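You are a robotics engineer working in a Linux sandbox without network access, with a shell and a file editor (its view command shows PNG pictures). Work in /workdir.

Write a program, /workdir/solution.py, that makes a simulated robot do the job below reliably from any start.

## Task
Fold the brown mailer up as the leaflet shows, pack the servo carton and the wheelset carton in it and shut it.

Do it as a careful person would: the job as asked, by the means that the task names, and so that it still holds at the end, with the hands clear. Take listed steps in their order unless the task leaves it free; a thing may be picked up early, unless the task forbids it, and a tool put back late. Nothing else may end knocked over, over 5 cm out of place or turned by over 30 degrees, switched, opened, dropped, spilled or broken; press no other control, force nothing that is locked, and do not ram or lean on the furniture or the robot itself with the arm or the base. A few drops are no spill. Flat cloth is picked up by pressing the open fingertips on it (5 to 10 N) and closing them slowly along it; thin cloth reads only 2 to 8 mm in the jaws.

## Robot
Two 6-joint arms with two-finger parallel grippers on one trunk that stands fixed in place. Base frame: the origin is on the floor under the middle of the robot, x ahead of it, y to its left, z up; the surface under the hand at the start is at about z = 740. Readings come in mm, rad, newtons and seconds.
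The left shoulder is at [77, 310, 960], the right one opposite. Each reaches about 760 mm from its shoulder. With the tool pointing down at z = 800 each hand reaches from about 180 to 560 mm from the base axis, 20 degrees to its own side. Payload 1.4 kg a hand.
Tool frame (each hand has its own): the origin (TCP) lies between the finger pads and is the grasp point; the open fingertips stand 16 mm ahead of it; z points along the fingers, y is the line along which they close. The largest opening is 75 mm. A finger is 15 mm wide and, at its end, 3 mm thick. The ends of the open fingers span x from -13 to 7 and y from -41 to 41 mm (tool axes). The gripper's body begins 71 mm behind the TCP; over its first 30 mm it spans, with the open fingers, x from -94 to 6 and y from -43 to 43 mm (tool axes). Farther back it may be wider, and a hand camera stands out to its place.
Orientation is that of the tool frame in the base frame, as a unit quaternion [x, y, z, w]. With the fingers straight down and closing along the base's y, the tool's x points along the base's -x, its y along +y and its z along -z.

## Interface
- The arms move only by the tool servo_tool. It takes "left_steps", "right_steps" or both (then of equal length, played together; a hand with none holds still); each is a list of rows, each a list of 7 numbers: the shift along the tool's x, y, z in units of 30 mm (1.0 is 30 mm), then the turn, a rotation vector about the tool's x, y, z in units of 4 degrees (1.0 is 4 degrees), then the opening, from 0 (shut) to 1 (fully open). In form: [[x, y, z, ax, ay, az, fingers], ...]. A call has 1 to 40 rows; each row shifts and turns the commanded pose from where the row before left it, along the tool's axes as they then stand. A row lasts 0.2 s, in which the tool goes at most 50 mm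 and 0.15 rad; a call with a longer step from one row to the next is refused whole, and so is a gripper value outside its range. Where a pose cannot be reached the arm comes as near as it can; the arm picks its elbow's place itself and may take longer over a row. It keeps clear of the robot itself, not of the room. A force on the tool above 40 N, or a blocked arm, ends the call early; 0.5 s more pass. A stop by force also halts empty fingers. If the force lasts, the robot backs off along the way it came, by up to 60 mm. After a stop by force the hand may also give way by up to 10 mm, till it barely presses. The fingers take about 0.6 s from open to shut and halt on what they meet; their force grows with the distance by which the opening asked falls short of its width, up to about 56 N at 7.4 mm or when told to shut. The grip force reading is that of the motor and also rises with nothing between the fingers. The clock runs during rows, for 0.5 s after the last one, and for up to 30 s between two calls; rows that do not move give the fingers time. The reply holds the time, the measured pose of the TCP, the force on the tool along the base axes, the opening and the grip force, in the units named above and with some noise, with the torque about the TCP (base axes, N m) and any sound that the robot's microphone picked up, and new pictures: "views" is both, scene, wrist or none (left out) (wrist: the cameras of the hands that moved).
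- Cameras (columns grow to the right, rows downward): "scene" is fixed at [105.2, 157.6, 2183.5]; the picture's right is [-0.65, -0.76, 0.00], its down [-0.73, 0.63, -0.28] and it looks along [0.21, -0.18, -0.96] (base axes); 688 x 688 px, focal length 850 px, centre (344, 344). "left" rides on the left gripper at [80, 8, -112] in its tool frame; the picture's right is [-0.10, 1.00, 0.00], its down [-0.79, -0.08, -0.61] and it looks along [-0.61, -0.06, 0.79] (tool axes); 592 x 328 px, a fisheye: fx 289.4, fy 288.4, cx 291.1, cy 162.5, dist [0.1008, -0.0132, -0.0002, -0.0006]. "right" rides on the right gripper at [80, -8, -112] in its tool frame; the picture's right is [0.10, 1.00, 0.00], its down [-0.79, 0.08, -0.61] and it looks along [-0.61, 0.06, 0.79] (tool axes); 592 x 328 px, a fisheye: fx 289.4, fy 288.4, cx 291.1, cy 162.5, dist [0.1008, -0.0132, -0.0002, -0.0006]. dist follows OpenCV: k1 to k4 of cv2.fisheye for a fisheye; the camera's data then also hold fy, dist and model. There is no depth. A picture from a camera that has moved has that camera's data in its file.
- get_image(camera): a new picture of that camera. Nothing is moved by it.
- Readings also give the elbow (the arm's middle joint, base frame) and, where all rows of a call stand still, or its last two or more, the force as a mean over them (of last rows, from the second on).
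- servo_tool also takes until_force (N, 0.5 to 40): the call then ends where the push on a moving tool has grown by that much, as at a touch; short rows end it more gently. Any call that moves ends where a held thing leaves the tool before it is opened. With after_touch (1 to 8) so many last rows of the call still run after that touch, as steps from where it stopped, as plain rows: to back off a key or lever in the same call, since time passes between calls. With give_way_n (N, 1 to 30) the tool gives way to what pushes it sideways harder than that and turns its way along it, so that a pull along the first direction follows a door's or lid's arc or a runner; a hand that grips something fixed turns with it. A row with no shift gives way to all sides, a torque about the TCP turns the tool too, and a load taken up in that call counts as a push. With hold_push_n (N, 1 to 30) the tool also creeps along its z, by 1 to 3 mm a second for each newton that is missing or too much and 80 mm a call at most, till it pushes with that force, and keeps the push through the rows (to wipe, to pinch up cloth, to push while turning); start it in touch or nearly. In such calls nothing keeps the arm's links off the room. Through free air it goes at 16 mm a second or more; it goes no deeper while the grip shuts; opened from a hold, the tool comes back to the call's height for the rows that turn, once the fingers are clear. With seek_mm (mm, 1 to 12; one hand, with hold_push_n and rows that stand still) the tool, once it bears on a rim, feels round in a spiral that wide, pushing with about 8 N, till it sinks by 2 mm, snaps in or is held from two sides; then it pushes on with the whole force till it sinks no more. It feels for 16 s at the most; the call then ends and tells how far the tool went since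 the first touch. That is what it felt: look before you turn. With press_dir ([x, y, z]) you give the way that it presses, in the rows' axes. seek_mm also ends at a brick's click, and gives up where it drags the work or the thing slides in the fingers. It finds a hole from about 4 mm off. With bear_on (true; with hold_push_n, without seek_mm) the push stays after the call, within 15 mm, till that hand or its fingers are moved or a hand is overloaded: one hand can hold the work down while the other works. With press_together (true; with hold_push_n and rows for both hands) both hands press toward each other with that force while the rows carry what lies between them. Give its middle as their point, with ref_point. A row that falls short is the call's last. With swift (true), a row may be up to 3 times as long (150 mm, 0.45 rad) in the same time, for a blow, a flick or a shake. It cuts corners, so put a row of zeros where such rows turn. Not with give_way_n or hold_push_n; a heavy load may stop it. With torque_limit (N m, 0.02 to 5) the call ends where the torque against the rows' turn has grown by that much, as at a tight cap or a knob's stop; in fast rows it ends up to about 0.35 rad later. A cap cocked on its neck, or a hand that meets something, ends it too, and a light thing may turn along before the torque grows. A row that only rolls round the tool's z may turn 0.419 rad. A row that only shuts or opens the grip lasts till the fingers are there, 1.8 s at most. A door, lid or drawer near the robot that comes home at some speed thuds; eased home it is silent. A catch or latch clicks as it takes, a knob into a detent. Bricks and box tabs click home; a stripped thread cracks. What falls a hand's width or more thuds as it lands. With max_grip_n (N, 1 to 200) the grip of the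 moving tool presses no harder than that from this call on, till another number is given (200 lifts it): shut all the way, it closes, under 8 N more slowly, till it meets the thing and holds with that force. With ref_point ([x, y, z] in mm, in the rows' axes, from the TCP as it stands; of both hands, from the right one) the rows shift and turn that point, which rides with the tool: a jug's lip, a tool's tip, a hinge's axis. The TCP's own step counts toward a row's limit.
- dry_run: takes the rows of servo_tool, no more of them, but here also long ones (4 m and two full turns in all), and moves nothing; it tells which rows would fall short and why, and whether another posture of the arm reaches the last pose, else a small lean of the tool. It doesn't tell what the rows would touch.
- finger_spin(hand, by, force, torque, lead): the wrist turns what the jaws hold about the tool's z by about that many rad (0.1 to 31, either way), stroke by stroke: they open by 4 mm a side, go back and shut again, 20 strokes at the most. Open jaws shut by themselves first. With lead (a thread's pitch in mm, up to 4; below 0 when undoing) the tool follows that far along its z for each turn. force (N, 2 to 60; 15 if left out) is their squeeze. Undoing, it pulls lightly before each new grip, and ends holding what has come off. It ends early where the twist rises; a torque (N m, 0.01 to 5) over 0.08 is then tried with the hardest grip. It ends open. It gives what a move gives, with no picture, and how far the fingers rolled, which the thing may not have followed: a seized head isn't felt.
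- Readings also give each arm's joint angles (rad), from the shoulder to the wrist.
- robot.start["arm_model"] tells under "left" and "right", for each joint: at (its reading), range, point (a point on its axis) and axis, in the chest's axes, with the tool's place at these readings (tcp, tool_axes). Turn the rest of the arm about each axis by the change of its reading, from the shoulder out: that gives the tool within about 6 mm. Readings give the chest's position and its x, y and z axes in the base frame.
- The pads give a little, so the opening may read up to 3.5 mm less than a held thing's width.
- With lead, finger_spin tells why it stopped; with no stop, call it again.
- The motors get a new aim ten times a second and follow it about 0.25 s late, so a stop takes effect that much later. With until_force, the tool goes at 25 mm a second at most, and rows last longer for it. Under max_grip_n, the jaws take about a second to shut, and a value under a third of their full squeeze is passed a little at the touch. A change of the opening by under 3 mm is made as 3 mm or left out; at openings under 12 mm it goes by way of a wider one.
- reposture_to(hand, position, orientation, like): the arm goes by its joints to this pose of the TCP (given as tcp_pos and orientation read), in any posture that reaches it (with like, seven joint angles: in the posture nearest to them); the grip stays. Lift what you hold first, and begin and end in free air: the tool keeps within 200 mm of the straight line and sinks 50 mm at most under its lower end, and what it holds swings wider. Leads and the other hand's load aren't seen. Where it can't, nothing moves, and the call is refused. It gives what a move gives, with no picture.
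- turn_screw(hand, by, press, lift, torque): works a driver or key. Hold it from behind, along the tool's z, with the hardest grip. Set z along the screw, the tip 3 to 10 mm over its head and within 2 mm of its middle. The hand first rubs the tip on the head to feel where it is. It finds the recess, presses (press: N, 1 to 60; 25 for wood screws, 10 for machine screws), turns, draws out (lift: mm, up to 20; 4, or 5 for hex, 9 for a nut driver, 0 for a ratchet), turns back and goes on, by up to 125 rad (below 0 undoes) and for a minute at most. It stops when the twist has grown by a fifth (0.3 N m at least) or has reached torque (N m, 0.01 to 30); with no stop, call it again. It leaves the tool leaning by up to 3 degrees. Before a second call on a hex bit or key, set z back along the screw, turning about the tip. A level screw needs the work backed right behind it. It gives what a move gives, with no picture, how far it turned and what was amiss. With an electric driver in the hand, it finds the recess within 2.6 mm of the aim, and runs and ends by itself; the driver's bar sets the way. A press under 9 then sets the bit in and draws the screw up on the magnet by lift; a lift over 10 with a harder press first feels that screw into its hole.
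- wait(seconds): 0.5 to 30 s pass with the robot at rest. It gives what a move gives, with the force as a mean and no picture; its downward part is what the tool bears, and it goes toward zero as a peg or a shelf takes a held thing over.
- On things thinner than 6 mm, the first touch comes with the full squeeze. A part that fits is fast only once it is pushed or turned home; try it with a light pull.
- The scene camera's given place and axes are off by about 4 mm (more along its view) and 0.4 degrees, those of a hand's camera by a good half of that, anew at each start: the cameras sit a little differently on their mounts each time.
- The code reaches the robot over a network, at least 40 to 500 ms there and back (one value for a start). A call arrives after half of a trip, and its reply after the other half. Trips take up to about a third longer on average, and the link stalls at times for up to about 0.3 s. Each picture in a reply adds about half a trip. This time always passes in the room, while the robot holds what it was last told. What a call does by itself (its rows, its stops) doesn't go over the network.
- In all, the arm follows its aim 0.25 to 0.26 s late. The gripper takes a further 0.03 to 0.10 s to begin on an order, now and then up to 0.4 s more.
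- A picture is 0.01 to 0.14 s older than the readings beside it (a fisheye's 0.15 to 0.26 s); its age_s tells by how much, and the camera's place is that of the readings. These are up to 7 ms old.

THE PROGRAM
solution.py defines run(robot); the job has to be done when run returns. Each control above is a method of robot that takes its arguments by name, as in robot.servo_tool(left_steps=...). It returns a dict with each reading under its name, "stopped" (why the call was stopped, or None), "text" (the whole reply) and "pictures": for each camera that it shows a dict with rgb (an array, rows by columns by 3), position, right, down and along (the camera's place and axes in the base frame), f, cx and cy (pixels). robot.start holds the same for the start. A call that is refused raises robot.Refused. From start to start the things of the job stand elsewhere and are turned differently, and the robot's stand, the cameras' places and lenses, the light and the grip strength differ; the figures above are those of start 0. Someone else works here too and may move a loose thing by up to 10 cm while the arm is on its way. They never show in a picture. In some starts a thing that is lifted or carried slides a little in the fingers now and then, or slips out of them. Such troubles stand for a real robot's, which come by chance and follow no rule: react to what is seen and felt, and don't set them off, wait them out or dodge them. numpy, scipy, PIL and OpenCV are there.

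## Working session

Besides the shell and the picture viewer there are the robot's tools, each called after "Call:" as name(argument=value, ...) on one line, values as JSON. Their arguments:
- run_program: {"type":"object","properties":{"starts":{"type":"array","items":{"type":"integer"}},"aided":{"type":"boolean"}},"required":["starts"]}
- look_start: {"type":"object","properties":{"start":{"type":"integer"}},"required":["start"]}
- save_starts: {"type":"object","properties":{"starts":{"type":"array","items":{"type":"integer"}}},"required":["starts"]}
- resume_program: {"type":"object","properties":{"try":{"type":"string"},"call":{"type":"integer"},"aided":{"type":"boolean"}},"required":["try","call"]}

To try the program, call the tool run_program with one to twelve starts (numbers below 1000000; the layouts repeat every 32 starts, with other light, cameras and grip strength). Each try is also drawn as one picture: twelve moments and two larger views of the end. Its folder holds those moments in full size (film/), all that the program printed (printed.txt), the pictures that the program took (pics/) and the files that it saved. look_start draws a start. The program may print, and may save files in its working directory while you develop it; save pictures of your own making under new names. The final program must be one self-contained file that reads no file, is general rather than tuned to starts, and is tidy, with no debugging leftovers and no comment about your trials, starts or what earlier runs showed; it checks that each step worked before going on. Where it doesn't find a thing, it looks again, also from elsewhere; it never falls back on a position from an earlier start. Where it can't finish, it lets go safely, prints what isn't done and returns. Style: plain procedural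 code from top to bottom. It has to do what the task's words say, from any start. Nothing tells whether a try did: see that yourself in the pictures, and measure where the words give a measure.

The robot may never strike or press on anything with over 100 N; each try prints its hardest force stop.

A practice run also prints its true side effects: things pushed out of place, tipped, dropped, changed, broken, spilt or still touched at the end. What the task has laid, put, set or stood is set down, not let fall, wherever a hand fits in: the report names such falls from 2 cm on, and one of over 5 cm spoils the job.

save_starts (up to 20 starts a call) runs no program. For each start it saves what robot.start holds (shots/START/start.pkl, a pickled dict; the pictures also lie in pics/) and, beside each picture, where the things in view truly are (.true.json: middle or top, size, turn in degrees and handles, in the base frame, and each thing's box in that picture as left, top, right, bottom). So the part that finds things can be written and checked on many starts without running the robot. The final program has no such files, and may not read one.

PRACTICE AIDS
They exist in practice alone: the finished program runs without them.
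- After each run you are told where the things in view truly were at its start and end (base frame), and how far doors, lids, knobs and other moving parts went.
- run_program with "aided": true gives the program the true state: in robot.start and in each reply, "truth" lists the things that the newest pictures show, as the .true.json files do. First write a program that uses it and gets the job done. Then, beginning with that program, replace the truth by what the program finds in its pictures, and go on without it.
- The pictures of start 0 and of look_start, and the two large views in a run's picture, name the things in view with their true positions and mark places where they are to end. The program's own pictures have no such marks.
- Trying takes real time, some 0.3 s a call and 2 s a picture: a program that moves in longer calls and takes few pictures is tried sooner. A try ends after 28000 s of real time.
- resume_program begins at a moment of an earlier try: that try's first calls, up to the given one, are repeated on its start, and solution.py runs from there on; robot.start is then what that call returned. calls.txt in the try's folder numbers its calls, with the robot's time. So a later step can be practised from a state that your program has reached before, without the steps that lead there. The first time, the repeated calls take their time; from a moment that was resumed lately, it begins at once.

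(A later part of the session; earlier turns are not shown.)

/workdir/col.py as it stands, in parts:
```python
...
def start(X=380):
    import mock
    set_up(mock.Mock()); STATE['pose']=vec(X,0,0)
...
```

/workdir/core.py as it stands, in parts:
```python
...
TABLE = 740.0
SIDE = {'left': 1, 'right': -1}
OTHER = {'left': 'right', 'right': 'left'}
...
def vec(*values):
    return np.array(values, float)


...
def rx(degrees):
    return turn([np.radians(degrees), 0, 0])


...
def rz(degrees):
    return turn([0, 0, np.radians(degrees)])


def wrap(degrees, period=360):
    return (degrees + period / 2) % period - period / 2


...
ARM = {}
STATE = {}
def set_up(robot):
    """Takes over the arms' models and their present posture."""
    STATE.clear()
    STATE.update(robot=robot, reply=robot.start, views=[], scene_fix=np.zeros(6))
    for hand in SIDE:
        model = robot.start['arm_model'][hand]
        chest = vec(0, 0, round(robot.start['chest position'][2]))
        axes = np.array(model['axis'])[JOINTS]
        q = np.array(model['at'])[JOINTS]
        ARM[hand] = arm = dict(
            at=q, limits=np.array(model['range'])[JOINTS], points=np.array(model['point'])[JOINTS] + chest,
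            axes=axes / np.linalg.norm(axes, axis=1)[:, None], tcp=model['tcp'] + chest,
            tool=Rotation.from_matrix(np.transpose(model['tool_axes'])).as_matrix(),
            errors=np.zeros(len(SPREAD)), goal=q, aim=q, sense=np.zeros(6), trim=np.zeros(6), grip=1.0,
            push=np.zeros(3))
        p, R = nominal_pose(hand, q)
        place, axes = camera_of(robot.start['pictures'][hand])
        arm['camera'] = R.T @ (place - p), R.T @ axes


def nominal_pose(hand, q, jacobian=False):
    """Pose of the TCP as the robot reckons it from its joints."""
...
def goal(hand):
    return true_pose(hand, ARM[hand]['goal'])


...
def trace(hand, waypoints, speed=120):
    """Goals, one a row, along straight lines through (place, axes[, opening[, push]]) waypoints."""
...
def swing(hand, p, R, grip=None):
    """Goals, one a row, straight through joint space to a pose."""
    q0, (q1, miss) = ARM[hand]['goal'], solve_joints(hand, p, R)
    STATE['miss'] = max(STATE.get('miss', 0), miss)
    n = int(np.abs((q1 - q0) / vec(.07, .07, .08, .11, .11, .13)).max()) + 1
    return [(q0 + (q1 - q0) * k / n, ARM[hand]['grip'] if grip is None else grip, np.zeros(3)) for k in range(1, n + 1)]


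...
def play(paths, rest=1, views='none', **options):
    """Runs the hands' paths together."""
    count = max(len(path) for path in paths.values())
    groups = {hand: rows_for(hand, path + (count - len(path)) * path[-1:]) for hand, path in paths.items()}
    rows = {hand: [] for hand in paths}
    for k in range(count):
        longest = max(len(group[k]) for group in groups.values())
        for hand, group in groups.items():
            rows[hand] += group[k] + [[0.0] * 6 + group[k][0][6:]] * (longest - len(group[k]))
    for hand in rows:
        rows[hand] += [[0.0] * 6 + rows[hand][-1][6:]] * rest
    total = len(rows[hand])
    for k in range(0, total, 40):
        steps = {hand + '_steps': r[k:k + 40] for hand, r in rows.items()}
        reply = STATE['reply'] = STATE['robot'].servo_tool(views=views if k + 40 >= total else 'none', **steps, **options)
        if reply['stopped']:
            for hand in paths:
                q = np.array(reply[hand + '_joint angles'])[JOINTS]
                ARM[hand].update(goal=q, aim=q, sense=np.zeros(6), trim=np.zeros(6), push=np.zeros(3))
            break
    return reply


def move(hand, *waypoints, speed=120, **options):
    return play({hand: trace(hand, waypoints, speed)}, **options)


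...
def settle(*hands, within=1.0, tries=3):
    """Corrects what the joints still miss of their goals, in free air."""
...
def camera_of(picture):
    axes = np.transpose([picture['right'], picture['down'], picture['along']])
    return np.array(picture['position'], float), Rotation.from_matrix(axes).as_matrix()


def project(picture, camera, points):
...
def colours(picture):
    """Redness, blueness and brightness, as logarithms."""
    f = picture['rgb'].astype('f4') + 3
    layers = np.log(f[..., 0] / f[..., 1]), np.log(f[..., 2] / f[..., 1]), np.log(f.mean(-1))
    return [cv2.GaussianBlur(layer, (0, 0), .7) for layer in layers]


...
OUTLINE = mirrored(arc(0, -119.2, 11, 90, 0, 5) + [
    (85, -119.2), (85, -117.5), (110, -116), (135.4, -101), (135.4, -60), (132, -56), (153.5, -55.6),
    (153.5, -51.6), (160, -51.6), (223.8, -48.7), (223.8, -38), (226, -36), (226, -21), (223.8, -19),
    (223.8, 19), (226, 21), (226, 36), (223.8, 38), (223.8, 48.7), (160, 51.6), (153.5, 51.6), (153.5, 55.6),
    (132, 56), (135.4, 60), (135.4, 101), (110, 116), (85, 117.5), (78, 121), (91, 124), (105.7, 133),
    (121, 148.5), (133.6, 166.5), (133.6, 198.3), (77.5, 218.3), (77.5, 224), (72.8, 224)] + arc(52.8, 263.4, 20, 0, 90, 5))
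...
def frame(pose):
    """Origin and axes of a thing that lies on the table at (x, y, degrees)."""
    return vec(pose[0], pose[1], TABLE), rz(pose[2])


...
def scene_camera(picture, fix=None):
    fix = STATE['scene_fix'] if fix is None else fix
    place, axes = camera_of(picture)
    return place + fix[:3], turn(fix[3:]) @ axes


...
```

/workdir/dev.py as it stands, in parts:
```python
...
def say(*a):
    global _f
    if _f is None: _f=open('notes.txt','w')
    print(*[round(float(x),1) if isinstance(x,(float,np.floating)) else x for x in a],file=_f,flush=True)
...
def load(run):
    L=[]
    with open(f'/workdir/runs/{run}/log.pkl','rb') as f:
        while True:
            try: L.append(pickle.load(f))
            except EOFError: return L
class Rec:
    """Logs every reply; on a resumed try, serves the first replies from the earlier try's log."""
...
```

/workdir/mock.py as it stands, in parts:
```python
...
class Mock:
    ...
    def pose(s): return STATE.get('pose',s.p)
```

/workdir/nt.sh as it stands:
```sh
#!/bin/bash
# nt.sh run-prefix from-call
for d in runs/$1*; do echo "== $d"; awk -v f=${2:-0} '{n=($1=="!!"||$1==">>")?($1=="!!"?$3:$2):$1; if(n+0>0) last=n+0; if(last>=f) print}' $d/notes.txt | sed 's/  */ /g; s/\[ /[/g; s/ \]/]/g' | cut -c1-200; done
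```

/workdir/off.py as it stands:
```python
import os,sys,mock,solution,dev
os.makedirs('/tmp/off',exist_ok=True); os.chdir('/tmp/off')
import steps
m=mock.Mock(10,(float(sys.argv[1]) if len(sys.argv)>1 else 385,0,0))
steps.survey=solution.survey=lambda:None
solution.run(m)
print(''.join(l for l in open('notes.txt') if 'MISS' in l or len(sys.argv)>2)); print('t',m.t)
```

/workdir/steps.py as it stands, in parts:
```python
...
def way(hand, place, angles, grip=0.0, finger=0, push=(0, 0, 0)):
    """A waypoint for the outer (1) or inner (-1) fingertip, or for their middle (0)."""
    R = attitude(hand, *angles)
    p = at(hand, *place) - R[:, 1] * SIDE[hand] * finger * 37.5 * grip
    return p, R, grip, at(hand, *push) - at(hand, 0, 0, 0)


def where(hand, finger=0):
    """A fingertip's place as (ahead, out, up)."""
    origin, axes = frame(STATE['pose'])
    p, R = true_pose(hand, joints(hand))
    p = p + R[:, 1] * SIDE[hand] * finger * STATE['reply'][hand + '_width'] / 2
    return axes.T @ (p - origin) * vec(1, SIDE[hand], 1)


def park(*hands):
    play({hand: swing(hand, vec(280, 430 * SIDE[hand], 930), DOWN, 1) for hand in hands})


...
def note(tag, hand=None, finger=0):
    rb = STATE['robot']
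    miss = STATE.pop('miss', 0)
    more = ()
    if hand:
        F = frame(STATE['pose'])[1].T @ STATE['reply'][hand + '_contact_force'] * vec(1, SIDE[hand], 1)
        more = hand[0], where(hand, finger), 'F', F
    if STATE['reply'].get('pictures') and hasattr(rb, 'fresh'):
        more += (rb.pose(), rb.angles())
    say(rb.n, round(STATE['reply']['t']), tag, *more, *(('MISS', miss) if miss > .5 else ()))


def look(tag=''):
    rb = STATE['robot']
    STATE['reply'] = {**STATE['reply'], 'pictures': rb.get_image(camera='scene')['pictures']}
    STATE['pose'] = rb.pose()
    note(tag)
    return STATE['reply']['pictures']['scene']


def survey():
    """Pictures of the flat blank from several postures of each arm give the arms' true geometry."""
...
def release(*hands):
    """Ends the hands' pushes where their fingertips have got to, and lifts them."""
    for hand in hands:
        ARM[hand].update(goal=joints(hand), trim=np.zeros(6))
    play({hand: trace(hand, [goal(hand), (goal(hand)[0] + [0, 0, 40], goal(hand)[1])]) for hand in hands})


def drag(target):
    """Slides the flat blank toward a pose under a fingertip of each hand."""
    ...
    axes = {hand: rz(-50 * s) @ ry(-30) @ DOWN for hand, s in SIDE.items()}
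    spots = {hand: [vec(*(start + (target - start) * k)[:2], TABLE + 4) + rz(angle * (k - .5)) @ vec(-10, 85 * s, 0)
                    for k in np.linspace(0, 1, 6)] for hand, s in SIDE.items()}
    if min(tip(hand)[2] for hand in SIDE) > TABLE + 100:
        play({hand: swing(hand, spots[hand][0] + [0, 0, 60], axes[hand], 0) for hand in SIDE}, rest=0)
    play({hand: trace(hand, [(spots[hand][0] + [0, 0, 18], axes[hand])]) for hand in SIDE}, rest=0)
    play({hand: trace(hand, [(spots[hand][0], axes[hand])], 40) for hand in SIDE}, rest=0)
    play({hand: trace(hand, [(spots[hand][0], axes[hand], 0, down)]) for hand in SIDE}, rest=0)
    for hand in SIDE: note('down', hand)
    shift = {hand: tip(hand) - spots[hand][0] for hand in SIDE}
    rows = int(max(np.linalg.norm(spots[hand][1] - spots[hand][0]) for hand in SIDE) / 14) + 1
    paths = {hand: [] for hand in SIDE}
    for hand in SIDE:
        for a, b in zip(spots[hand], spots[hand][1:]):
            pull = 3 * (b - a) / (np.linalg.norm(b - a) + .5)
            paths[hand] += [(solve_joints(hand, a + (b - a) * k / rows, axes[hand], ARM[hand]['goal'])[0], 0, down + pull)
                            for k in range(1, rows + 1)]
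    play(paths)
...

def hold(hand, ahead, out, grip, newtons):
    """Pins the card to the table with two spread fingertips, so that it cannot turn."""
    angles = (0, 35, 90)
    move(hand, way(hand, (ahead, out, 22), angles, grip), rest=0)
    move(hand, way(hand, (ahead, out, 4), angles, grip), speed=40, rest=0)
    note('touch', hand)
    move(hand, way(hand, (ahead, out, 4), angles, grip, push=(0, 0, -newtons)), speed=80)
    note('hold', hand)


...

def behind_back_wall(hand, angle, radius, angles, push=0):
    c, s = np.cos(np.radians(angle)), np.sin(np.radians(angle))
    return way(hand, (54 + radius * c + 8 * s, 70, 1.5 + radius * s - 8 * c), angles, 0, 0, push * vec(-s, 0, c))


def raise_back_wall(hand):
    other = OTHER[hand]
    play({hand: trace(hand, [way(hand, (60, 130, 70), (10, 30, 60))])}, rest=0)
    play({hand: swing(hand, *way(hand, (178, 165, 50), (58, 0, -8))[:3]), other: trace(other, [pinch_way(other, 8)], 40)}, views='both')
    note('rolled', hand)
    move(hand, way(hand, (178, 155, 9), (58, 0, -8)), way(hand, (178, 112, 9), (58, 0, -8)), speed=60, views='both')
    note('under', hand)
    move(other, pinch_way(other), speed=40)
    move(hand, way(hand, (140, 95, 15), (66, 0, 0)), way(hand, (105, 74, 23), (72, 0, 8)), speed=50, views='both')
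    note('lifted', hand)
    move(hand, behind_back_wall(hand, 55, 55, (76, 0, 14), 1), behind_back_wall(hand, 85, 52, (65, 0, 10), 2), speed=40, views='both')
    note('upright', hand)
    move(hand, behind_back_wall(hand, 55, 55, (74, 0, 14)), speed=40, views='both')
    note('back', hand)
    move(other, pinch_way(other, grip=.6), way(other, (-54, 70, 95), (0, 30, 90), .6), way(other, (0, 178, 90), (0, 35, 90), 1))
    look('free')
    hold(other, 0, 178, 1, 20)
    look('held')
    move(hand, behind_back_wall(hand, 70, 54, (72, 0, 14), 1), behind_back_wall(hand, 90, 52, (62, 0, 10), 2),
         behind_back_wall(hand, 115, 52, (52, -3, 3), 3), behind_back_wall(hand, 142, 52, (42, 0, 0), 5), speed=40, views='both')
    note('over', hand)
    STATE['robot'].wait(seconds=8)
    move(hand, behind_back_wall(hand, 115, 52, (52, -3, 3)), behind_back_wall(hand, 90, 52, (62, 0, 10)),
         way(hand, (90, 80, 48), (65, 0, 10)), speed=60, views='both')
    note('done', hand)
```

```bash
cd /workdir && ./nt.sh 017 30
```

```text
== runs/017_start15
32 92 touch r [10.9 76.7 5.7] F [0.7 -0.2 1.5]
33 94 hold r [8.7 79.4 0.3] F [-1.1 0.1 21.9]
34 94 held [466. -29. -5.] 
36 97 land (10, 28, 5, 1) l [-132.7 70. 0.8] F [-0.9 0.5 7.]
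38 100 edge l [-85.8 65.9 10.1] F [-4.7 0.8 2.3]
39 101 0 [-9.7 12.5 -17.3 -7.4 5.2 -6.2] [-0.9 0.8 -0.7 0.9 -1. -0.9] l [-82.4 64.8 10.9] F [-3.1 0.8 1.1] [466. -29. -5.] 
40 102 2 [-8. -27.2 -20.6 2.7 3.4 -6.4] [-0.9 -1. -1. 1. -1. -0.9] l [-80.4 65. 12.6] F [-1.3 -0.4 -2.8] [466. -29. -5.] 
41 103 4 [-7. -25.2 -20.9 11.5 3.1 -7.4] [-1. -1. -1. 1. -1. -1.] l [-78.3 64.8 15.7] F [-1.4 -0.8 -3.3] [466. -29. -5.] 
42 104 8 [-8. -24.7 -24.6 27.7 3.2 -6.1] [-1. -1. -1. 1. -1. -1.] l [-76.9 64.1 19.5] F [-1.2 -0.1 -3.5] [466. -29. -5.] 
43 105 14 [-9.5 -24.7 -24.1 19.7 4.9 -5.2] [-1. -1. -1. 1. -1. -1.] l [-79.7 65.2 23.8] F [-1. -1.4 -3.4] [466. -29. -5.] 
46 109 land (10, 28, 5, 3) l [-131.8 71.5 0.3] F [-0.6 0.2 7.6]
48 111 edge l [-119.1 73.6 0.6] F [-11. 2.9 6.1]
49 112 0 [-16.8 12.1 -40.3 -103.1 33.3 -30.3] [-0.9 0.8 -0.7 0.9 -1. -0.9] l [-118. 73.7 0.9] F [-9.8 3. 3.4] [466. -28. -5.] 
50 113 2 [-15.1 -31.5 -45.7 -92.8 31.4 -29.4] [-0.9 -1. -1. 1. -1. -0.9] l [-117.5 74.7 0.5] F [-7.1 1.4 -2.7] [467. -28. -5.] 
51 114 4 [-16.1 -36.6 -45. -86. 30.1 -30.4] [-1. -1. -1. 1. -1. -1.] l [-117.1 74.7 0.8] F [-5.6 2.1 -3.2] [467. -28. -6.] 
52 115 8 [-15. -39.1 -48.6 -70.9 28.2 -29.1] [-1. -1. -1. 1. -1. -1.] l [-115.7 75.3 3.1] F [-4.7 -0.6 -4.7] [468. -28. -6.] FW=1.3
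53 117 14 [-16.5 -40. -48.2 -66.9 23.9 -25.2] [-1. -1. -1. 1. -1. -1.] l [-115.2 76. 7.8] F [-4.2 0.8 -5.] [468. -28. -6.] FW=4.3 RBE=0.4 RLW=0.4 ROW=0.4
56 121 land (10, 20, 5, 3) l [-133.7 72.1 -1.] F [-0.1 1.5 7.5]
58 123 edge l [-122.9 72.8 -0.1] F [-10.4 2.7 6.6]
59 125 0 [-14.7 5.8 -32.2 -111. 39.2 -26.5] [-0.9 0.8 -0.6 0.8 -1. -0.9] l [-118.3 73.5 -0.2] F [-7.3 2.6 2.8] [468. -28. -6.] FW=0.4 RBE=1.2 RFE=0.4 RLW=1.1 ROW=0.7
60 126 2 [-15. -33.4 -39.1 -102.3 37.1 -26.7] [-0.9 -1. -1. 1. -1. -0.9] l [-118.1 73.8 0.6] F [-4.1 0.9 -3.3] [469. -28. -6.] FW=0.4 RBE=1.2 RFE=0.4 RLW=1.1 ROW=0.7
61 127 4 [-16. -38. -40.6 -94. 35.6 -27.7] [-1. -1. -1. 1. -1. -1.] l [-118.1 73.8 0.5] F [-4.3 -0.4 -4.7] [469. -28. -6.] FW=0.5 RBE=1.2 RFE=0.4 RLW=1.1 ROW=0.7
62 128 8 [-16.8 -39.5 -44.6 -83.9 33.1 -28.3] [-1. -1. -1. 1. -1. -1.] l [-118.2 74.3 2.9] F [-3.8 0. -4.5] [469. -28. -6.] FW=2.4 RBE=1.2 RFE=0.4 RLW=1.1 ROW=0.7
63 129 14 [-16.4 -42.1 -46.8 -71.6 28. -23.5] [-1. -1. -1. 1. -1. -1.] l [-116.4 75.3 6.8] F [-5.7 0.6 -4.9] [470. -28. -7.] FW=4.0 RBE=1.2 RFE=0.6 RLW=1.1 ROW=1.0
66 133 land (20, 20, 6, 3) l [-131.8 71.4 0.2] F [-2.4 0.9 10.1]
68 135 edge l [-120.3 73. 0.4] F [-10.9 2.8 7.5]
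!! stopped 69 stopped in row 4 (right hand): the force on the tool passed its limit at 40
69 137 0 [0. 0. 0. 0. 0. 0.] [0. 0. 0. 0. 0. 0.] l [-121. 73.9 0.1] F [0.2 -0.5 1.6] [471. -27. -7.] FW=0.3 RBE=1.4 RFE=1.3 RLW=1.4 ROW=0.6
70 140 2 [-0.6 -10.5 -17.1 -17.2 8.2 -11.9] [1. -0. -1. -1. 1. -1.] l [-75.4 62.6 19.2] F [-1.2 0.3 -1.7] [477. -29. -10.] FW=0.3 RBE=1.4 RFE=1.3 RLW=1.4 ROW=0.5
71 140 4 [-1.6 -20.9 -18.2 14.3 6.4 -12.] [0.9 -1. -1. 1. 1. -1.] l [-72.9 61.2 25.4] F [-1.3 -1.1 -2.6] [477. -29. -10.] FW=0.3 RBE=1.4 RFE=1.3 RLW=1.4 ROW=0.5
72 142 8 [-3.7 -23.8 -19.4 23.5 3.4 -7.] [0.6 -1. -1. 1. 0.8 -1.] l [-72.8 62. 27.7] F [-1.7 -0.3 -3.8] [477. -29. -10.] FW=0.3 RBE=1.4 RFE=1.3 RLW=1.4 ROW=0.5
73 143 14 [-6.8 -24.4 -22.1 24.2 -4.2 -7.7] [-0.4 -1. -1. 1. 0.4 -1.] l [-74.2 65.8 30.8] F [-1. 0.1 -3.9] [477. -29. -10.] FW=0.3 RBE=1.4 RFE=1.3 RLW=1.4 ROW=0.5
```

```bash
cd /workdir && cat > t.py <<'E'
import pickle,json,cv2,numpy as np,core
from core import *
np.set_printoptions(precision=2,suppress=True,linewidth=200)
rows=[]
for k in range(32):
    st=pickle.load(open(f'shots/{k}/start.pkl','rb')); p=st['pictures']['scene']; cam=camera_of(p); L=np.dstack(colours(p))
    T={t['name']:t for t in json.load(open(f'shots/{k}/pics/000_scene.true.json'))['things']}
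    def samp(P):
        uv=np.round(project(p,cam,P)).astype(int).clip(0,687); return np.median(L[uv[:,1],uv[:,0]],0)
    X,Y=np.meshgrid(np.arange(340,680,10.),np.arange(-450,450,10.)); t=samp(np.stack([X,Y,X*0+740],-1).reshape(-1,3))
    o=[t]
    for n in ('brown mailer','servo carton','wheelset carton'):
        if n not in T: o.append(t*np.nan); continue
        x=T[n]; g=(np.random.rand(200,3)-.5)*np.array(x['size'])*[.9,.9,0]+[0,0,x['size'][2]/2]
        o.append(samp(g@rz(x['yaw']).T+x['centre'])-t)
    rows.append(np.r_[tuple(o)])
rows=np.array(rows); print(np.nanpercentile(rows,[0,10,25,50,75,90,100],axis=0))
S={}
for k in range(32):
    for t in json.load(open(f'shots/{k}/pics/000_scene.true.json'))['things']:
        if 'size' in t: S.setdefault(t['name'],set()).add(tuple(t['size']))
print(S)
E
python3 t.py
```

```text
[[-0.08 -0.2   4.58  0.11 -0.23 -1.5  -0.25  0.01 -1.48  0.   -0.95 -0.83]
 [-0.07 -0.14  4.87  0.17 -0.22 -0.03 -0.2   0.04 -1.23  0.05 -0.91 -0.11]
 [-0.07 -0.13  4.94  0.21 -0.22 -0.01 -0.18  0.09 -0.38  0.07 -0.84  0.12]
 [-0.04 -0.11  5.03  0.24 -0.21  0.01 -0.14  0.35 -0.26  0.11 -0.67  0.18]
 [-0.01 -0.09  5.07  0.24 -0.2   0.02 -0.    0.42 -0.2   0.15 -0.54  0.23]
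 [ 0.   -0.07  5.13  0.25 -0.2   0.03  0.09  0.47 -0.13  0.2  -0.38  0.26]
 [ 0.01 -0.04  5.27  0.25 -0.03  0.06  0.11  0.5   0.75  0.22  0.08  0.53]]
{'brown mailer': {(176.0, 108.0, 3.0)}, 'servo carton': {(72.0, 44.0, 20.0)}, 'brown mailer inside': {(132.0, 81.0)}, 'wheelset carton': {(80.0, 38.0, 19.0)}}
```

```bash
cd /workdir && cat > sight.py <<'E'
from core import *

# ---------------------------------------------------------------- finding things

CARTONS = {'servo carton': vec(72, 44, 20), 'wheelset carton': vec(80, 38, 19)}


def table_colour(picture, layers):
    X, Y = np.mgrid[340:700:8, -460:460:8]
    uv = project(picture, scene_camera(picture), np.dstack([X, Y, X * 0 + TABLE]).reshape(-1, 3))
    samples = np.stack([map_coordinates(layer, uv.T[::-1], order=0, cval=np.nan) for layer in layers], 1)
    samples = samples[np.isfinite(samples).all(1)]
    greenest = samples[samples[:, 0] < np.percentile(samples[:, 0], 65)]
    return np.median(greenest, 0)


def top_view(picture, height, step):
    """The scene's colours, less the table's, on a level grid; rows run along x from 100, columns along y from -700."""
    layers = colours(picture)
    X, Y = np.mgrid[100:860:step, -700:700:step]
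    uv = project(picture, scene_camera(picture), np.dstack([X, Y, X * 0 + TABLE + height])).astype('f4')
    tones = np.dstack(layers) - table_colour(picture, layers).astype('f4')
    return cv2.remap(tones, uv[..., 0], uv[..., 1], cv2.INTER_LINEAR, borderValue=(9, 9, 9)).transpose(2, 0, 1)


def is_card(red, blue):
    return (np.abs(red - .25) < .13) & (np.abs(blue + .23) < .16)


def is_table(red, blue, light):
    return (np.abs(red) < .07) & (np.abs(blue) < .1) & (np.abs(light + .3) < .55)


def find_blank(picture):
    """Rough pose of the flat blank and the share of it that shows."""
    red, blue, light = top_view(picture, 3, 5)
    card = is_card(red, blue).astype('f4')
    evidence = cv2.copyMakeBorder(card - is_table(red, blue, light), 40, 40, 40, 40, cv2.BORDER_CONSTANT, value=0)
    best = (0, None)
    for angle in range(-180, 180, 4):
        shape = np.zeros((127, 127), 'f4')
        cv2.fillPoly(shape, [np.int32(np.round((OUTLINE @ rz(angle)[:2, :2].T)[:, ::-1] / 5 + 63))], 1)
        pattern = 2 * shape - cv2.dilate(shape, np.ones((7, 7)))
        _, score, _, (column, row) = cv2.minMaxLoc(cv2.matchTemplate(evidence, pattern / np.abs(pattern).sum(), cv2.TM_CCORR))
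        if score > best[0]:
            best = score, vec(100 + 5 * (row + 23), -700 + 5 * (column + 23), angle)
    return best[::-1]


def find_table_edge(picture):
    """The x of the table's near edge."""
    red, blue, light = top_view(picture, 0, 2)[:, :150, 150:550]
    table = is_table(red, blue, light)
    return 100 + 2 * (np.argmax((table[6:] & table[4:-2] & ~table[1:-5] & ~table[:-6]).sum(1)) + 3.0)


def find_carton(picture, name):
    """Pose of a carton that lies flat, or None."""
    size = CARTONS[name]
    red, blue, light = top_view(picture, size[2] * .6, 1.5)
    mask = (blue > .2) & (blue < 2) & (red < -.03) if name == 'servo carton' else (blue < -.5) & (red < .36)
    mask = cv2.morphologyEx(mask.astype('u1'), cv2.MORPH_CLOSE, np.ones((7, 7)))
    mask = cv2.morphologyEx(mask, cv2.MORPH_OPEN, np.ones((3, 3)))
    best = (16, None)
    for contour in cv2.findContours(mask, cv2.RETR_EXTERNAL, cv2.CHAIN_APPROX_NONE)[0]:
        corners = cv2.boxPoints(cv2.minAreaRect(contour))[:, ::-1] * 1.5 + [100, -700]
        long, short = sorted(np.diff(corners[:3], axis=0), key=np.linalg.norm, reverse=True)
        misfit = (abs(np.linalg.norm(long) - size[0] - 2) + abs(np.linalg.norm(short) - size[1] - 2)
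                  + 30 * abs(1 - cv2.contourArea(contour) * 2.25 / (np.linalg.norm(long) * np.linalg.norm(short) + 1)))
        if misfit < best[0]:
            best = misfit, vec(*corners.mean(0), wrap(np.degrees(np.arctan2(long[1], long[0])), 180))
    return best[1]
E
cat > t.py <<'E'
import pickle,json,time
from sight import *
np.set_printoptions(precision=0,suppress=True,linewidth=200)
STATE['scene_fix']=np.zeros(6)
for k in range(32):
    st=pickle.load(open(f'shots/{k}/start.pkl','rb')); p=st['pictures']['scene']
    T={t['name']:t for t in json.load(open(f'shots/{k}/pics/000_scene.true.json'))['things']}
    t0=time.time(); pose,sc=find_blank(p); t1=time.time()-t0
    m=T.get('brown mailer'); tp=m and vec(*m['centre'][:2],wrap(m['yaw']+90)); o=[k,tp,m and np.r_[(pose-tp)[:2],wrap(pose[2]-tp[2])],round(sc,2),'edge',find_table_edge(p)]
    for n in CARTONS:
        c=find_carton(p,n); x=T.get(n)
        o+=[x and np.array(x['centre'][:2]), None if c is None else (np.r_[c[:2]-x['centre'][:2],wrap(c[2]-x['yaw'],180)] if x else 'FALSE')]
    print(' '.join(map(str,o)).replace('.]',']').replace('. ',' ').replace('  ',' ').replace('  ',' '))
print(t1)
E
python3 t.py
```

```text
0 [372 -31 -31] [ 8 1 -1] 0.93 edge 228.0 [417 243] [10 1 1] [ 402 -308] [8 0 0]
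1 [382 -14 -27] [-2 -1 -1] 0.66 edge 168.0 [351 222] None [ 403 -405] [-4 -5 -0]
2 [355 48 -36] [0 2 0] 0.73 edge 222.0 [379 344] [ 1 -1 -1] [ 441 -266] [-0 5 -0]
3 [495 23 -41] [10 -3 1] 0.82 edge 282.0 [496 303] [12 0 0] [ 497 -322] [10 -1 -1]
4 [435 85 -34] [10 10 -2] 0.91 edge 276.0 [439 381] None [ 496 -269] [ 2 5 -1]
5 [356 49 39] [-6 -4 1] 0.55 edge 216.0 [370 325] [-8 -1 0] [ 469 -277] None
6 [ 398 -159 4] [-3 14 0] 0.94 edge 262.0 [473 222] None [ 434 -493] [-6 10 1]
7 [481 -68 -46] [ 14 -17 2] 0.79 edge 332.0 [471 208] [ 14 -12 -0] [ 485 -438] None
8 [328 41 -19] [-3 4 -1] 0.87 edge 168.0 [371 369] None [ 352 -263] [-3 -2 -1]
9 [364 -66 -43] [-9 -4 -1] 0.63 edge 214.0 [371 270] None [ 403 -418] [-8 -2 1]
10 [396 -86 26] [14 -9 2] 0.66 edge 280.0 [446 223] [10 -7 -0] [ 441 -359] [10 -7 -1]
11 [433 -39 76] [7 4 0] 0.9 edge 274.0 [476 360] None [ 469 -250] [5 3 0]
12 [ 447 -134 19] [ 3 -1 1] 0.72 edge 222.0 [408 255] None [ 438 -392] [-3 5 -1]
13 [ 443 -55 -151] [ -3 -10 -1] 0.6 edge 268.0 [435 250] [-4 -7 -0] [ 513 -416] None
14 [409 -73 23] [-9 -2 1] 0.85 edge 210.0 [427 277] [-11 1 -0] [ 406 -415] [-12 -2 1]
15 [466 -48 -12] [-6 8 0] 0.95 edge 316.0 [497 254] [-5 10 -0] [ 537 -374] None
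16 [442 102 24] [ 3 -2 0] 0.94 edge 222.0 [467 382] [ 3 2 -1] [ 400 -220] [ 2 -2 -1]
17 [456 -42 17] [ 9 7 -1] 0.89 edge 328.0 [500 311] [ 9 8 -0] [ 540 -382] [8 9 0]
18 [473 -92 74] [-3 2 2] 0.77 edge 266.0 [474 339] None [ 429 -286] None
19 [381 -13 48] [ 9 13 0] 0.74 edge 184.0 [386 301] None [ 376 -370] [ 6 11 -1]
20 [487 -42 -31] [-2 -3 -1] 0.95 edge 268.0 [502 379] [ 1 -5 -1] [ 507 -329] [-7 -7 -2]
21 [ 475 -112 109] [-5 -3 -1] 0.66 edge 268.0 [486 265] None [ 519 -386] [-9 -6 3]
22 [ 431 -123 -23] [-6 3 -1] 0.84 edge 316.0 [489 290] [-1 4 1] [ 483 -357] [-7 2 -0]
23 [453 -95 34] [-3 5 -2] 0.92 edge 270.0 [505 189] [-2 6 1] [ 444 -339] [-5 8 -3]
24 [423 -75 38] [ 2 5 -2] 0.72 edge 222.0 [387 283] None [ 434 -384] [ 1 6 -0]
25 [ 462 -204 -31] [-2 -1 -1] 0.93 edge 266.0 [500 124] [-4 -8 0] [ 443 -469] [-5 -5 0]
26 [351 -41 21] [ 4 1 -1] 0.8 edge 222.0 [402 352] [-13 0 -77] [ 425 -347] None
27 [379 42 -37] [-4 -2 1] 0.56 edge 218.0 [406 344] None [ 407 -269] [-2 -2 -0]
28 [416 42 -27] [-6 -2 -1] 0.7 edge 264.0 [476 350] None [ 466 -245] [-11 -4 -0]
29 [346 86 31] [-1 -1 1] 0.85 edge 168.0 [350 422] None [ 372 -293] None
30 [427 -74 -24] [ 3 -6 0] 0.93 edge 270.0 [473 327] None [ 499 -349] [-3 -7 -1]
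31 [401 11 30] [-16 -6 -2] 0.7 edge 210.0 [390 382] None [ 397 -264] [-14 -7 -0]
0.09580612182617188
```

```bash
cd /workdir && python3 - <<'E'
s=open('steps.py').read()
s=s.replace("from core import *","from sight import *")
a=s.index("def hold("); b=s.index("def behind_back_wall")
s=s[:a]+'''def hold(hand, ahead, out, angles, grip, newtons):
    """Pins the card to the table with the fingertips; spread, they also keep it from turning."""
    move(hand, way(hand, (ahead, out, 22), angles, grip), rest=0)
    move(hand, way(hand, (ahead, out, 4), angles, grip), speed=40, rest=0)
    move(hand, way(hand, (ahead, out, 4), angles, grip, push=(0, 0, -newtons)), speed=80)
    note('hold', hand)


def on_front_wall(hand, angle, out, grip=0.0, radius=44):
    """The hand astride the front wall, which stands at an angle."""
    c, s = np.cos(np.radians(angle)), np.sin(np.radians(angle))
    return way(hand, (-54 - radius * c, out, 1.5 + radius * s), (angle - 90, 30, 90), grip)


def raise_front_wall(hand):
    """Lifts the front wall by the friction of one pad on its edge, stands it up and takes it by its faces."""
    other, out, length, grip = OTHER[hand], 25, 65.2, .4
    angles, pin = (-14, 22, 90), (10, 30, 90)
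    play({other: swing(other, *way(other, (42, 20, 70), pin)[:3]),
          hand: swing(hand, *way(hand, (-128, out, 70), angles, grip, -1)[:3])}, rest=0)
    hold(other, 42, 20, pin, 0, 11)
    look('held')
    move(hand, way(hand, (-125, out, 16), angles, grip, -1))
    move(hand, way(hand, (-125, out, -3), angles, grip, -1), speed=30)
    note('land', hand, -1)
    low = where(hand, -1)[2]
    move(hand, way(hand, (-117, out, low), angles, grip, -1, (2, 0, -2)), way(hand, (-117, out, low), angles, grip, -1, (4.5, 0, -2)), speed=40)
    note('edge', hand, -1)
    points = []
    for degrees in (0, 2, *range(4, 70, 4)):
        a = np.radians(degrees)
        radial, across = vec(-np.cos(a), 0, np.sin(a)), vec(np.sin(a), 0, np.cos(a))
        points.append(way(hand, vec(-54, out, low) + (length - 2) * radial, (min(-14, -degrees / 2.8), 22 + degrees / 9, 90), grip, -1,
                          across * 1.8 * a - 4.5 * radial))
    move(hand, *points[:7], speed=25, views='wrist')
    note('peeling', hand, -1)
    move(hand, *points[7:], speed=25, views='wrist')
    note('peeled', hand, -1)
    move(hand, on_front_wall(hand, 68, out, grip), speed=30, views='wrist')
    note('astride', hand, -1)
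    move(hand, on_front_wall(hand, 68, out), speed=30, rest=5, views='wrist', max_grip_n=30)
    note('pinched %.1f' % STATE['reply'][hand + '_width'], hand)
    release(other)
    move(other, way(other, (60, 130, 70), (10, 30, 60)))
    move(hand, on_front_wall(hand, 80, out), on_front_wall(hand, 92, out), speed=40)
    STATE['pinch'] = out


def pinch_way(hand, roll=0, grip=0):
    """The hand on the top of the front wall, with the mailer rolled about its edge on that hand's side."""
    out, up = (rx(-roll) @ vec(0, STATE['pinch'] - 88, 45.5))[1:] + [88, 0]
    return way(hand, (-53, out, up), (2, 30 + roll, 90), grip)


def carry(hand, target):
    STATE['pose'] = np.array(target, float)
    move(hand, pinch_way(hand), speed=70)
    settle(hand)


'''+s[b:]
s=s.replace("    play({hand: trace(hand, [way(hand, (60, 130, 70), (10, 30, 60))])}, rest=0)\n","")
s=s.replace("hold(other, 0, 178, 1, 20)","hold(other, 0, 178, (0, 35, 90), 1, 14)")
s=s.replace("way(other, (-54, 70, 95), (0, 30, 90), .6)","way(other, (-60, 45, 95), (0, 30, 90), .6)")
open('steps.py','w').write(s)
c=open('core.py').read()
c=c.replace("""            for hand in paths:
                q = np.array(reply""","""            for hand in SIDE:
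                q = np.array(reply""")
open('core.py','w').write(c)
E
cat > solution.py <<'E'
import sys; sys.path.insert(0,'/workdir')
from steps import *
from dev import Rec
def begin(robot):
    set_up(robot); park('left','right'); look('start'); survey()
    STATE['edge']=find_table_edge(look()); say('edge',STATE['edge'])
    target=vec(max(400,STATE['edge']+150),-30,0)
    for k in range(5):
        off=target-STATE['pose']; off[2]=wrap(off[2])
        if abs(off[0])<10 and abs(off[1])<30 and abs(off[2])<8: break
        drag(target); look('dragged')
    play({h:trace(h,[(goal(h)[0]+[0,60*SIDE[h],50],goal(h)[1])]) for h in SIDE})
def run(robot):
    robot=Rec(robot) if hasattr(robot,'dry_run') else robot
    begin(robot)
    raise_front_wall('left')
    carry('left',(max(388,STATE['edge']+90),-30,-15)); look('carried')
    raise_back_wall('right')
E
python3 off.py 400
```

```text
t 121.79999999999998
```

Call:
run_program(starts=[2,15], aided=true)

```text
start 2: the program ran to its end; ended at 159 s after 66 calls; force stops 0; side effects: swap box left inner is still touched; picture: runs/018_start2/film.png
truly, at the start (base frame, mm): brown mailer middle [355.0, 48.0, 741.0], turned -126.0 degrees; servo carton middle [379.0, 344.0, 750.0], turned -70.0 degrees; brown mailer inside top [359.0, 45.0, 743.0], turned -126.0 degrees; wheelset carton middle [441.0, -266.0, 749.0], turned 87.0 degrees; brown mailer right back ear middle [360.0, -90.0, 741.0], turned to 0.0 degrees (shut 90.0, open 0.0); brown mailer right outer wall middle [284.0, -50.0, 741.0], turned to -0.0 degrees (shut 90.0, open 0.0); brown mailer right wall top middle [263.0, -79.0, 741.0], turned to 0.0 degrees (shut 90.0, open 0.0); brown mailer right inner wall middle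 [243.0, -108.0, 741.0], turned to 0.0 degrees (shut 90.0, open 0.0); brown mailer back wall middle [426.0, -3.0, 741.0], turned to -0.0 degrees (shut 90.0, open 0.0); brown mailer right lid wing middle [435.0, -135.0, 741.0], turned to 0.0 degrees (shut 90.0, open 0.0); brown mailer right front ear middle [223.0, 9.0, 741.0], turned to -0.0 degrees (shut 90.0, open 0.0); brown mailer lid middle [494.0, -53.0, 741.0], turned to -0.0 degrees (shut 90.0, open 0.0); brown mailer front wall middle [286.0, 98.0, 741.0], turned to 0.0 degrees (shut 90.0, open 0.0); brown mailer left back ear middle [488.0, 86.0, 741.0], turned to 0.0 degrees (shut 90.0, open 0.0); brown mailer tuck flap middle [560.0, -101.0, 741.0], turned to -0.0 degrees (shut 90.0, open 0.0); brown mailer left outer wall middle [426.0, 146.0, 741.0], turned to -0.0 degrees (shut 90.0, open 0.0)
truly, at the end (base frame, mm): brown mailer middle [399.0, -26.0, 742.0], turned -94.0 degrees; servo carton middle [379.0, 344.0, 750.0], turned -70.0 degrees; brown mailer inside top [403.0, -27.0, 743.0], turned -94.0 degrees; wheelset carton middle [447.0, -268.0, 749.0], turned 80.0 degrees; brown mailer left inner wall middle [413.0, 165.0, 741.0], turned to 0.1 degrees (shut 90.0, open 0.0); brown mailer left wall top middle [410.0, 130.0, 741.0], turned to -0.1 degrees (shut 90.0, open 0.0); brown mailer right back ear middle [476.0, -141.0, 742.0], turned to 0.0 degrees (shut 90.0, open 0.0); brown mailer left outer wall middle [408.0, 94.0, 741.0], turned to -0.0 degrees (shut 90.0, open 0.0); brown mailer right lid wing middle [562.0, -140.0, 742.0], turned to 0.0 degrees (shut 90.0, open 0.0); brown mailer right outer wall middle [390.0, -147.0, 742.0], turned to -0.0 degrees (shut 90.0, open 0.0); brown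 mailer back wall middle [485.0, -33.0, 742.0], turned to 0.0 degrees (shut 90.0, open 0.0); brown mailer left front ear middle [322.0, 88.0, 742.0], turned to 0.0 degrees (shut 90.0, open 0.0); brown mailer left back ear middle [492.0, 76.0, 742.0], turned to 0.0 degrees (shut 90.0, open 0.0); brown mailer right wall top middle [387.0, -183.0, 742.0], turned to 0.1 degrees (shut 90.0, open 0.0); brown mailer lid middle [570.0, -39.0, 741.0], turned to 0.0 degrees (shut 90.0, open 0.0); brown mailer right inner wall middle [385.0, -218.0, 742.0], turned to 0.0 degrees (shut 90.0, open 0.0)
truly, parts that move: brown mailer right back ear turns from 90 (shut) to 0 (open) degrees: 0 at the start, 0 to 0 on the way, 0 at the end; brown mailer right outer wall turns from 90 (shut) to 0 (open) degrees: -0 at the start, -0 to -0 on the way, -0 at the end; brown mailer right wall top turns from 90 (shut) to 0 (open) degrees: 0 at the start, 0 to 0.1 on the way, 0.1 at the end; brown mailer right inner wall turns from 90 (shut) to 0 (open) degrees: 0 at the start, 0 to 0.1 on the way, 0 at the end; brown mailer back wall turns from 90 (shut) to 0 (open) degrees: -0 at the start, -0 to -0 on the way, 0 at the end; brown mailer right lid wing turns from 90 (shut) to 0 (open) degrees: 0 at the start, 0 to 0 on the way, 0 at the end; brown mailer right front ear turns from 90 (shut) to 0 (open) degrees: -0 at the start, -0 to -0 on the way, 0 at the end; brown mailer lid turns from 90 (shut) to 0 (open) degrees: -0 at the start, -0 to -0 on the way, 0 at the end

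start 15: the program ran to its end; ended at 151 s after 58 calls; force stops 0; side effects: swap box left inner is still touched; picture: runs/018_start15/film.png
truly, at the start (base frame, mm): brown mailer middle [466.0, -48.0, 741.0], turned -102.0 degrees; servo carton middle [497.0, 254.0, 750.0], turned 159.0 degrees; brown mailer inside top [470.0, -49.0, 743.0], turned -102.0 degrees; wheelset carton middle [537.0, -374.0, 749.0], turned 172.0 degrees; brown mailer left front ear middle [407.0, 76.0, 741.0], turned to -0.0 degrees (shut 90.0, open 0.0); brown mailer front wall middle [382.0, -30.0, 741.0], turned to 0.0 degrees (shut 90.0, open 0.0); brown mailer left outer wall middle [492.0, 70.0, 741.0], turned to -0.0 degrees (shut 90.0, open 0.0); brown mailer left wall top middle [500.0, 105.0, 741.0], turned to 0.0 degrees (shut 90.0, open 0.0); brown mailer left inner wall middle [508.0, 139.0, 741.0], turned to 0.0 degrees (shut 90.0, open 0.0); brown mailer right front ear middle [360.0, -136.0, 741.0], turned to -0.0 degrees (shut 90.0, open 0.0); brown mailer left back ear middle [573.0, 40.0, 741.0], turned to 0.0 degrees (shut 90.0, open 0.0); brown mailer back wall middle [551.0, -67.0, 741.0], turned to -0.0 degrees (shut 90.0, open 0.0); brown mailer right outer wall middle [440.0, -167.0, 741.0], turned to -0.0 degrees (shut 90.0, open 0.0); brown mailer right inner wall middle [425.0, -236.0, 741.0], turned to 0.0 degrees (shut 90.0, open 0.0); brown mailer right wall top middle [433.0, -202.0, 741.0], turned to 0.0 degrees (shut 90.0, open 0.0); brown mailer right back ear middle [526.0, -173.0, 741.0], turned to 0.0 degrees (shut 90.0, open 0.0)
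truly, at the end (base frame, mm): brown mailer middle [472.0, -29.0, 742.0], turned -97.0 degrees; servo carton middle [497.0, 254.0, 750.0], turned 159.0 degrees; brown mailer inside top [476.0, -29.0, 743.0], turned -97.0 degrees; wheelset carton middle [537.0, -374.0, 749.0], turned 172.0 degrees; brown mailer left inner wall middle [495.0, 162.0, 741.0], turned to 0.1 degrees (shut 90.0, open 0.0); brown mailer left wall top middle [491.0, 127.0, 741.0], turned to -0.0 degrees (shut 90.0, open 0.0); brown mailer right back ear middle [544.0, -146.0, 742.0], turned to 0.0 degrees (shut 90.0, open 0.0); brown mailer left outer wall middle [486.0, 92.0, 742.0], turned to -0.0 degrees (shut 90.0, open 0.0); brown mailer right lid wing middle [631.0, -149.0, 742.0], turned to 0.0 degrees (shut 90.0, open 0.0); brown mailer right outer wall middle [458.0, -149.0, 742.0], turned to 0.3 degrees (shut 90.0, open 0.0); brown mailer left back ear middle [569.0, 70.0, 742.0], turned to 0.0 degrees (shut 90.0, open 0.0); brown mailer back wall middle [558.0, -39.0, 742.0], turned to -0.0 degrees (shut 90.0, open 0.0); brown mailer left front ear middle [400.0, 89.0, 742.0], turned to -0.0 degrees (shut 90.0, open 0.0); brown mailer right wall top middle [454.0, -184.0, 742.0], turned to -0.0 degrees (shut 90.0, open 0.0); brown mailer lid middle [643.0, -48.0, 742.0], turned to 0.1 degrees (shut 90.0, open 0.0); brown mailer right inner wall middle [450.0, -219.0, 742.0], turned to -0.0 degrees (shut 90.0, open 0.0)
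truly, parts that move: brown mailer left front ear turns from 90 (shut) to 0 (open) degrees: -0 at the start, -0 to -0 on the way, -0 at the end; brown mailer front wall turns from 90 (shut) to 0 (open) degrees: 0 at the start, 0 to 4.5 on the way, 0.4 at the end; brown mailer left outer wall turns from 90 (shut) to 0 (open) degrees: -0 at the start, -0 to 0.4 on the way, -0 at the end; brown mailer left wall top turns from 90 (shut) to 0 (open) degrees: 0 at the start, 0 to 0 on the way, -0 at the end; brown mailer left inner wall turns from 90 (shut) to 0 (open) degrees: 0 at the start, 0 to 0.1 on the way, 0.1 at the end; brown mailer right front ear turns from 90 (shut) to 0 (open) degrees: -0 at the start, -0 to -0 on the way, -0 at the end; brown mailer left back ear turns from 90 (shut) to 0 (open) degrees: 0 at the start, 0 to 0 on the way, 0 at the end; brown mailer back wall turns from 90 (shut) to 0 (open) degrees: -0 at the start, -0 to 2.8 on the way, -0 at the end
```

```bash
cd /workdir && ./nt.sh 018 14
```

```text
== runs/018_start15
15 67 [466. -48. -12.] 
edge 318.0
19 74 down l [-25.7 79.5 0.5] F [1. -0.7 7.2]
19 74 down r [-5.7 87.1 3.5] F [-2.1 2.4 9.7]
short [2. -2.2 0.] [-6.2 -2. -0.]
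short [1.6 -1.7 0.] [-5.6 -1.6 -0.]
24 80 dragged [470. -29. -5.] 
29 89 hold r [40.8 20.4 2.1] F [-6.5 3.4 13.8]
30 89 held [470. -29. -5.] 
32 92 land l [-127.6 27.4 0.8] F [-1.8 -0.7 7.7]
33 94 edge l [-121.6 28.2 1.5] F [-9. 4.5 5.7]
34 96 peeling l [-116.6 31.5 15.5] F [-3.1 -1.9 -4.2] [472. -29. -6.] BW=2.8 FW=4.5 LOW=0.4 ROW=0.5
35 99 peeled l [-69.6 35.9 53.] F [3.9 -3.1 -2.6] [472. -29. -7.] FW=0.4 ROW=0.3
36 101 astride l [-85.1 28. 35.6] F [0.3 -0.6 3.] [472. -29. -7.] FW=0.4 ROW=0.3
37 104 pinched 0.0 l [-71.9 27.6 39.8] F [-0.6 0. 2.] [472. -29. -7.] FW=0.4 ROW=0.3
43 112 carried [472. -29. -7.] FW=0.4 ROW=0.3
44 117 rolled r [162.6 167.3 57.2] F [0.5 1.1 1.3] [472. -29. -7.] FW=0.4 MISS 17.6
45 120 under r [163.2 110.8 13.1] F [-2.7 0.6 2.7] [472. -29. -7.] FW=0.4 ROW=0.3 MISS 17.1
47 124 lifted r [93.8 75. 23.3] F [-2. -0.6 0.4] [472. -29. -7.] FW=0.4 ROW=0.3 MISS 11.8
48 126 upright r [56.7 68. 50.2] F [10. 0.8 -2.7] [472. -29. -7.] FW=0.4 ROW=0.3 MISS 24.2
49 128 back r [63.8 74.8 30.] F [4.6 0.5 -1.6] [472. -29. -7.] FW=0.4 ROW=0.3 MISS 24.2
51 132 free [472. -29. -7.] ROW=0.3
54 136 hold l [-3.7 180.8 0.4] F [2.6 0.8 16.4]
55 136 held [472. -29. -7.] ROW=0.3
56 140 over r [-13.6 77.2 16.5] F [7. -1.5 -2.2] [472. -29. -7.] FW=0.4 ROW=0.3 MISS 17.1
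58 151 done r [88.6 82.9 55.4] F [-4.9 0. 1.8] [472. -29. -7.] ROW=0.3 MISS 6.5
== runs/018_start2
15 64 [355. 48. -36.] 
edge 224.0
19 72 down l [-42.8 77.7 2.5] F [-0.4 1.8 12.8]
19 72 down r [14.9 88.5 4.5] F [-1.2 1. 13.1]
short [-5.2 6.9 -0.] [-6.9 2.8 0.]
short [-1.7 6.1 -0.] [-6.4 3.2 0.]
24 79 dragged [390. -7. -16.] 
27 83 down l [-28.7 83.3 0.7] F [-1.4 -0.3 8.5]
27 83 down r [-1.7 90.6 4.] F [-0.9 1.8 10.6]
short [-7. -0.9 -0.] [-3.5 -1.9 0.]
short [0.3 4. -0.] [-4.1 0.8 0.]
32 88 dragged [399. -26. -4.] 
37 97 hold r [38.6 22.5 2.3] F [-1.9 2.2 14.]
38 97 held [399. -26. -4.] 
40 100 land l [-127.6 30.2 1.9] F [-2.7 2. 12.8]
41 102 edge l [-97.9 25.9 11.3] F [-2. 1. -0.8]
42 104 peeling l [-86.6 20.9 33.2] F [1.7 -3. -2.9] [399. -26. -4.] 
43 108 peeled l [-69.8 36.2 56.6] F [2.5 -3. -2.] [399. -26. -4.] 
44 110 astride l [-85.5 29.6 32.9] F [0.1 -0.2 3.6] [399. -26. -4.] 
45 112 pinched 0.0 l [-71.8 28.5 38.7] F [-0.2 -0.2 3.5] [399. -26. -4.] 
51 121 carried [399. -26. -4.] 
52 124 rolled r [177.6 167.2 48.9] F [-10.6 -2.6 1.5] [399. -26. -4.] 
53 127 under r [173.5 109.4 3.5] F [8.8 2.2 -3.3] [399. -26. -4.] 
55 131 lifted r [104.2 73.7 24.] F [-9.5 -2.3 3.] [399. -26. -4.] 
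56 134 upright r [56.4 68. 51.8] F [6.8 0.7 -2.9] [399. -26. -4.] MISS 0.9
57 136 back r [91.3 70.6 39.8] F [-10.5 -0.4 2.6] [399. -26. -4.] 
59 140 free [399. -26. -4.] 
62 144 hold l [-4. 182.1 0.7] F [-2.4 -0.3 16.6]
63 144 held [399. -26. -4.] 
64 148 over r [-10. 80.5 22.2] F [5.3 0.5 -3.] [399. -26. -4.] 
66 159 done r [90.4 79.9 47.6] F [-9.8 -1.8 2.5] [399. -26. -4.] 
```

```bash
cd /workdir && cat >> dev.py <<'E'
def force(hand):
    """Tip force (mailer frame) from the joints' deflection, less friction; the wrist counts most."""
    import core
    arm=core.ARM[hand]; q=np.array(core.STATE['reply'][hand+'_joint angles'])[core.JOINTS]
    p,R,axes,points=core.nominal_pose(hand,q,True); J=np.cross(axes,p+R@core.TIP-points)/1000
    tau=(arm['aim']-q-arm['sense']*core.FRICTION)*core.STIFFNESS; w=1/(core.FRICTION*core.STIFFNESS)
    F=np.linalg.lstsq(J*w[:,None],tau*w,rcond=None)[0]
    return core.frame(core.STATE['pose'])[1].T@F*np.array([1,core.SIDE[hand],1])
E
sed -i "s/more = hand\[0\], where(hand, finger), 'F', F/more = hand[0], where(hand, finger), 'F', F, 'f', __import__('dev').force(hand)/" steps.py
cat > solution.py <<'E'
import sys; sys.path.insert(0,'/workdir')
from steps import *
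from dev import Rec
def run(robot):
    robot=Rec(robot,'018_start15',15) if hasattr(robot,'dry_run') else robot
    set_up(robot); park('left','right'); look('start'); survey()
    STATE['edge']=find_table_edge(look()); say('edge',STATE['edge'])
    target=vec(402,-30,0)
    for k in range(2):
        drag(target); look('dragged')
    play({h:trace(h,[(goal(h)[0]+[0,60*SIDE[h],50],goal(h)[1])]) for h in SIDE})
    hand,other='left','right'
    play({other: swing(other, *way(other, (15, 60, 70), (0,38,90),.8)[:3]), hand: swing(hand, *way(hand, (-135, 60, 70), (-20,25,90))[:3])}, rest=0)
    hold(other,15,60,(0,38,90),.8,16); look('held')
    move(hand,way(hand,(-140,55,-15),(-30,22,90)),way(hand,(-105,55,-15),(-40,22,90)),speed=60); note('under',hand)
    def P(a,r=52,off=5):
        c,s=np.cos(np.radians(a)),np.sin(np.radians(a))
        return way(hand,(-54-r*c-off*s,55,1.5+r*s-off*c),(np.interp(a,[0,60,100,140],[-40,-35,-20,0]),25,90))
    last=0
    for a in (20,40,60,80,100):
        move(hand,*[P(x) for x in range(last+10,a+1,10)],speed=40,views='wrist'); note(f'to {a}',hand); last=a
    move(hand,*[P(x) for x in range(90,9,-20)],speed=50,views='wrist'); note('back',hand)
E
python3 off.py 400
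```

```text
t 47.599999999999994
```

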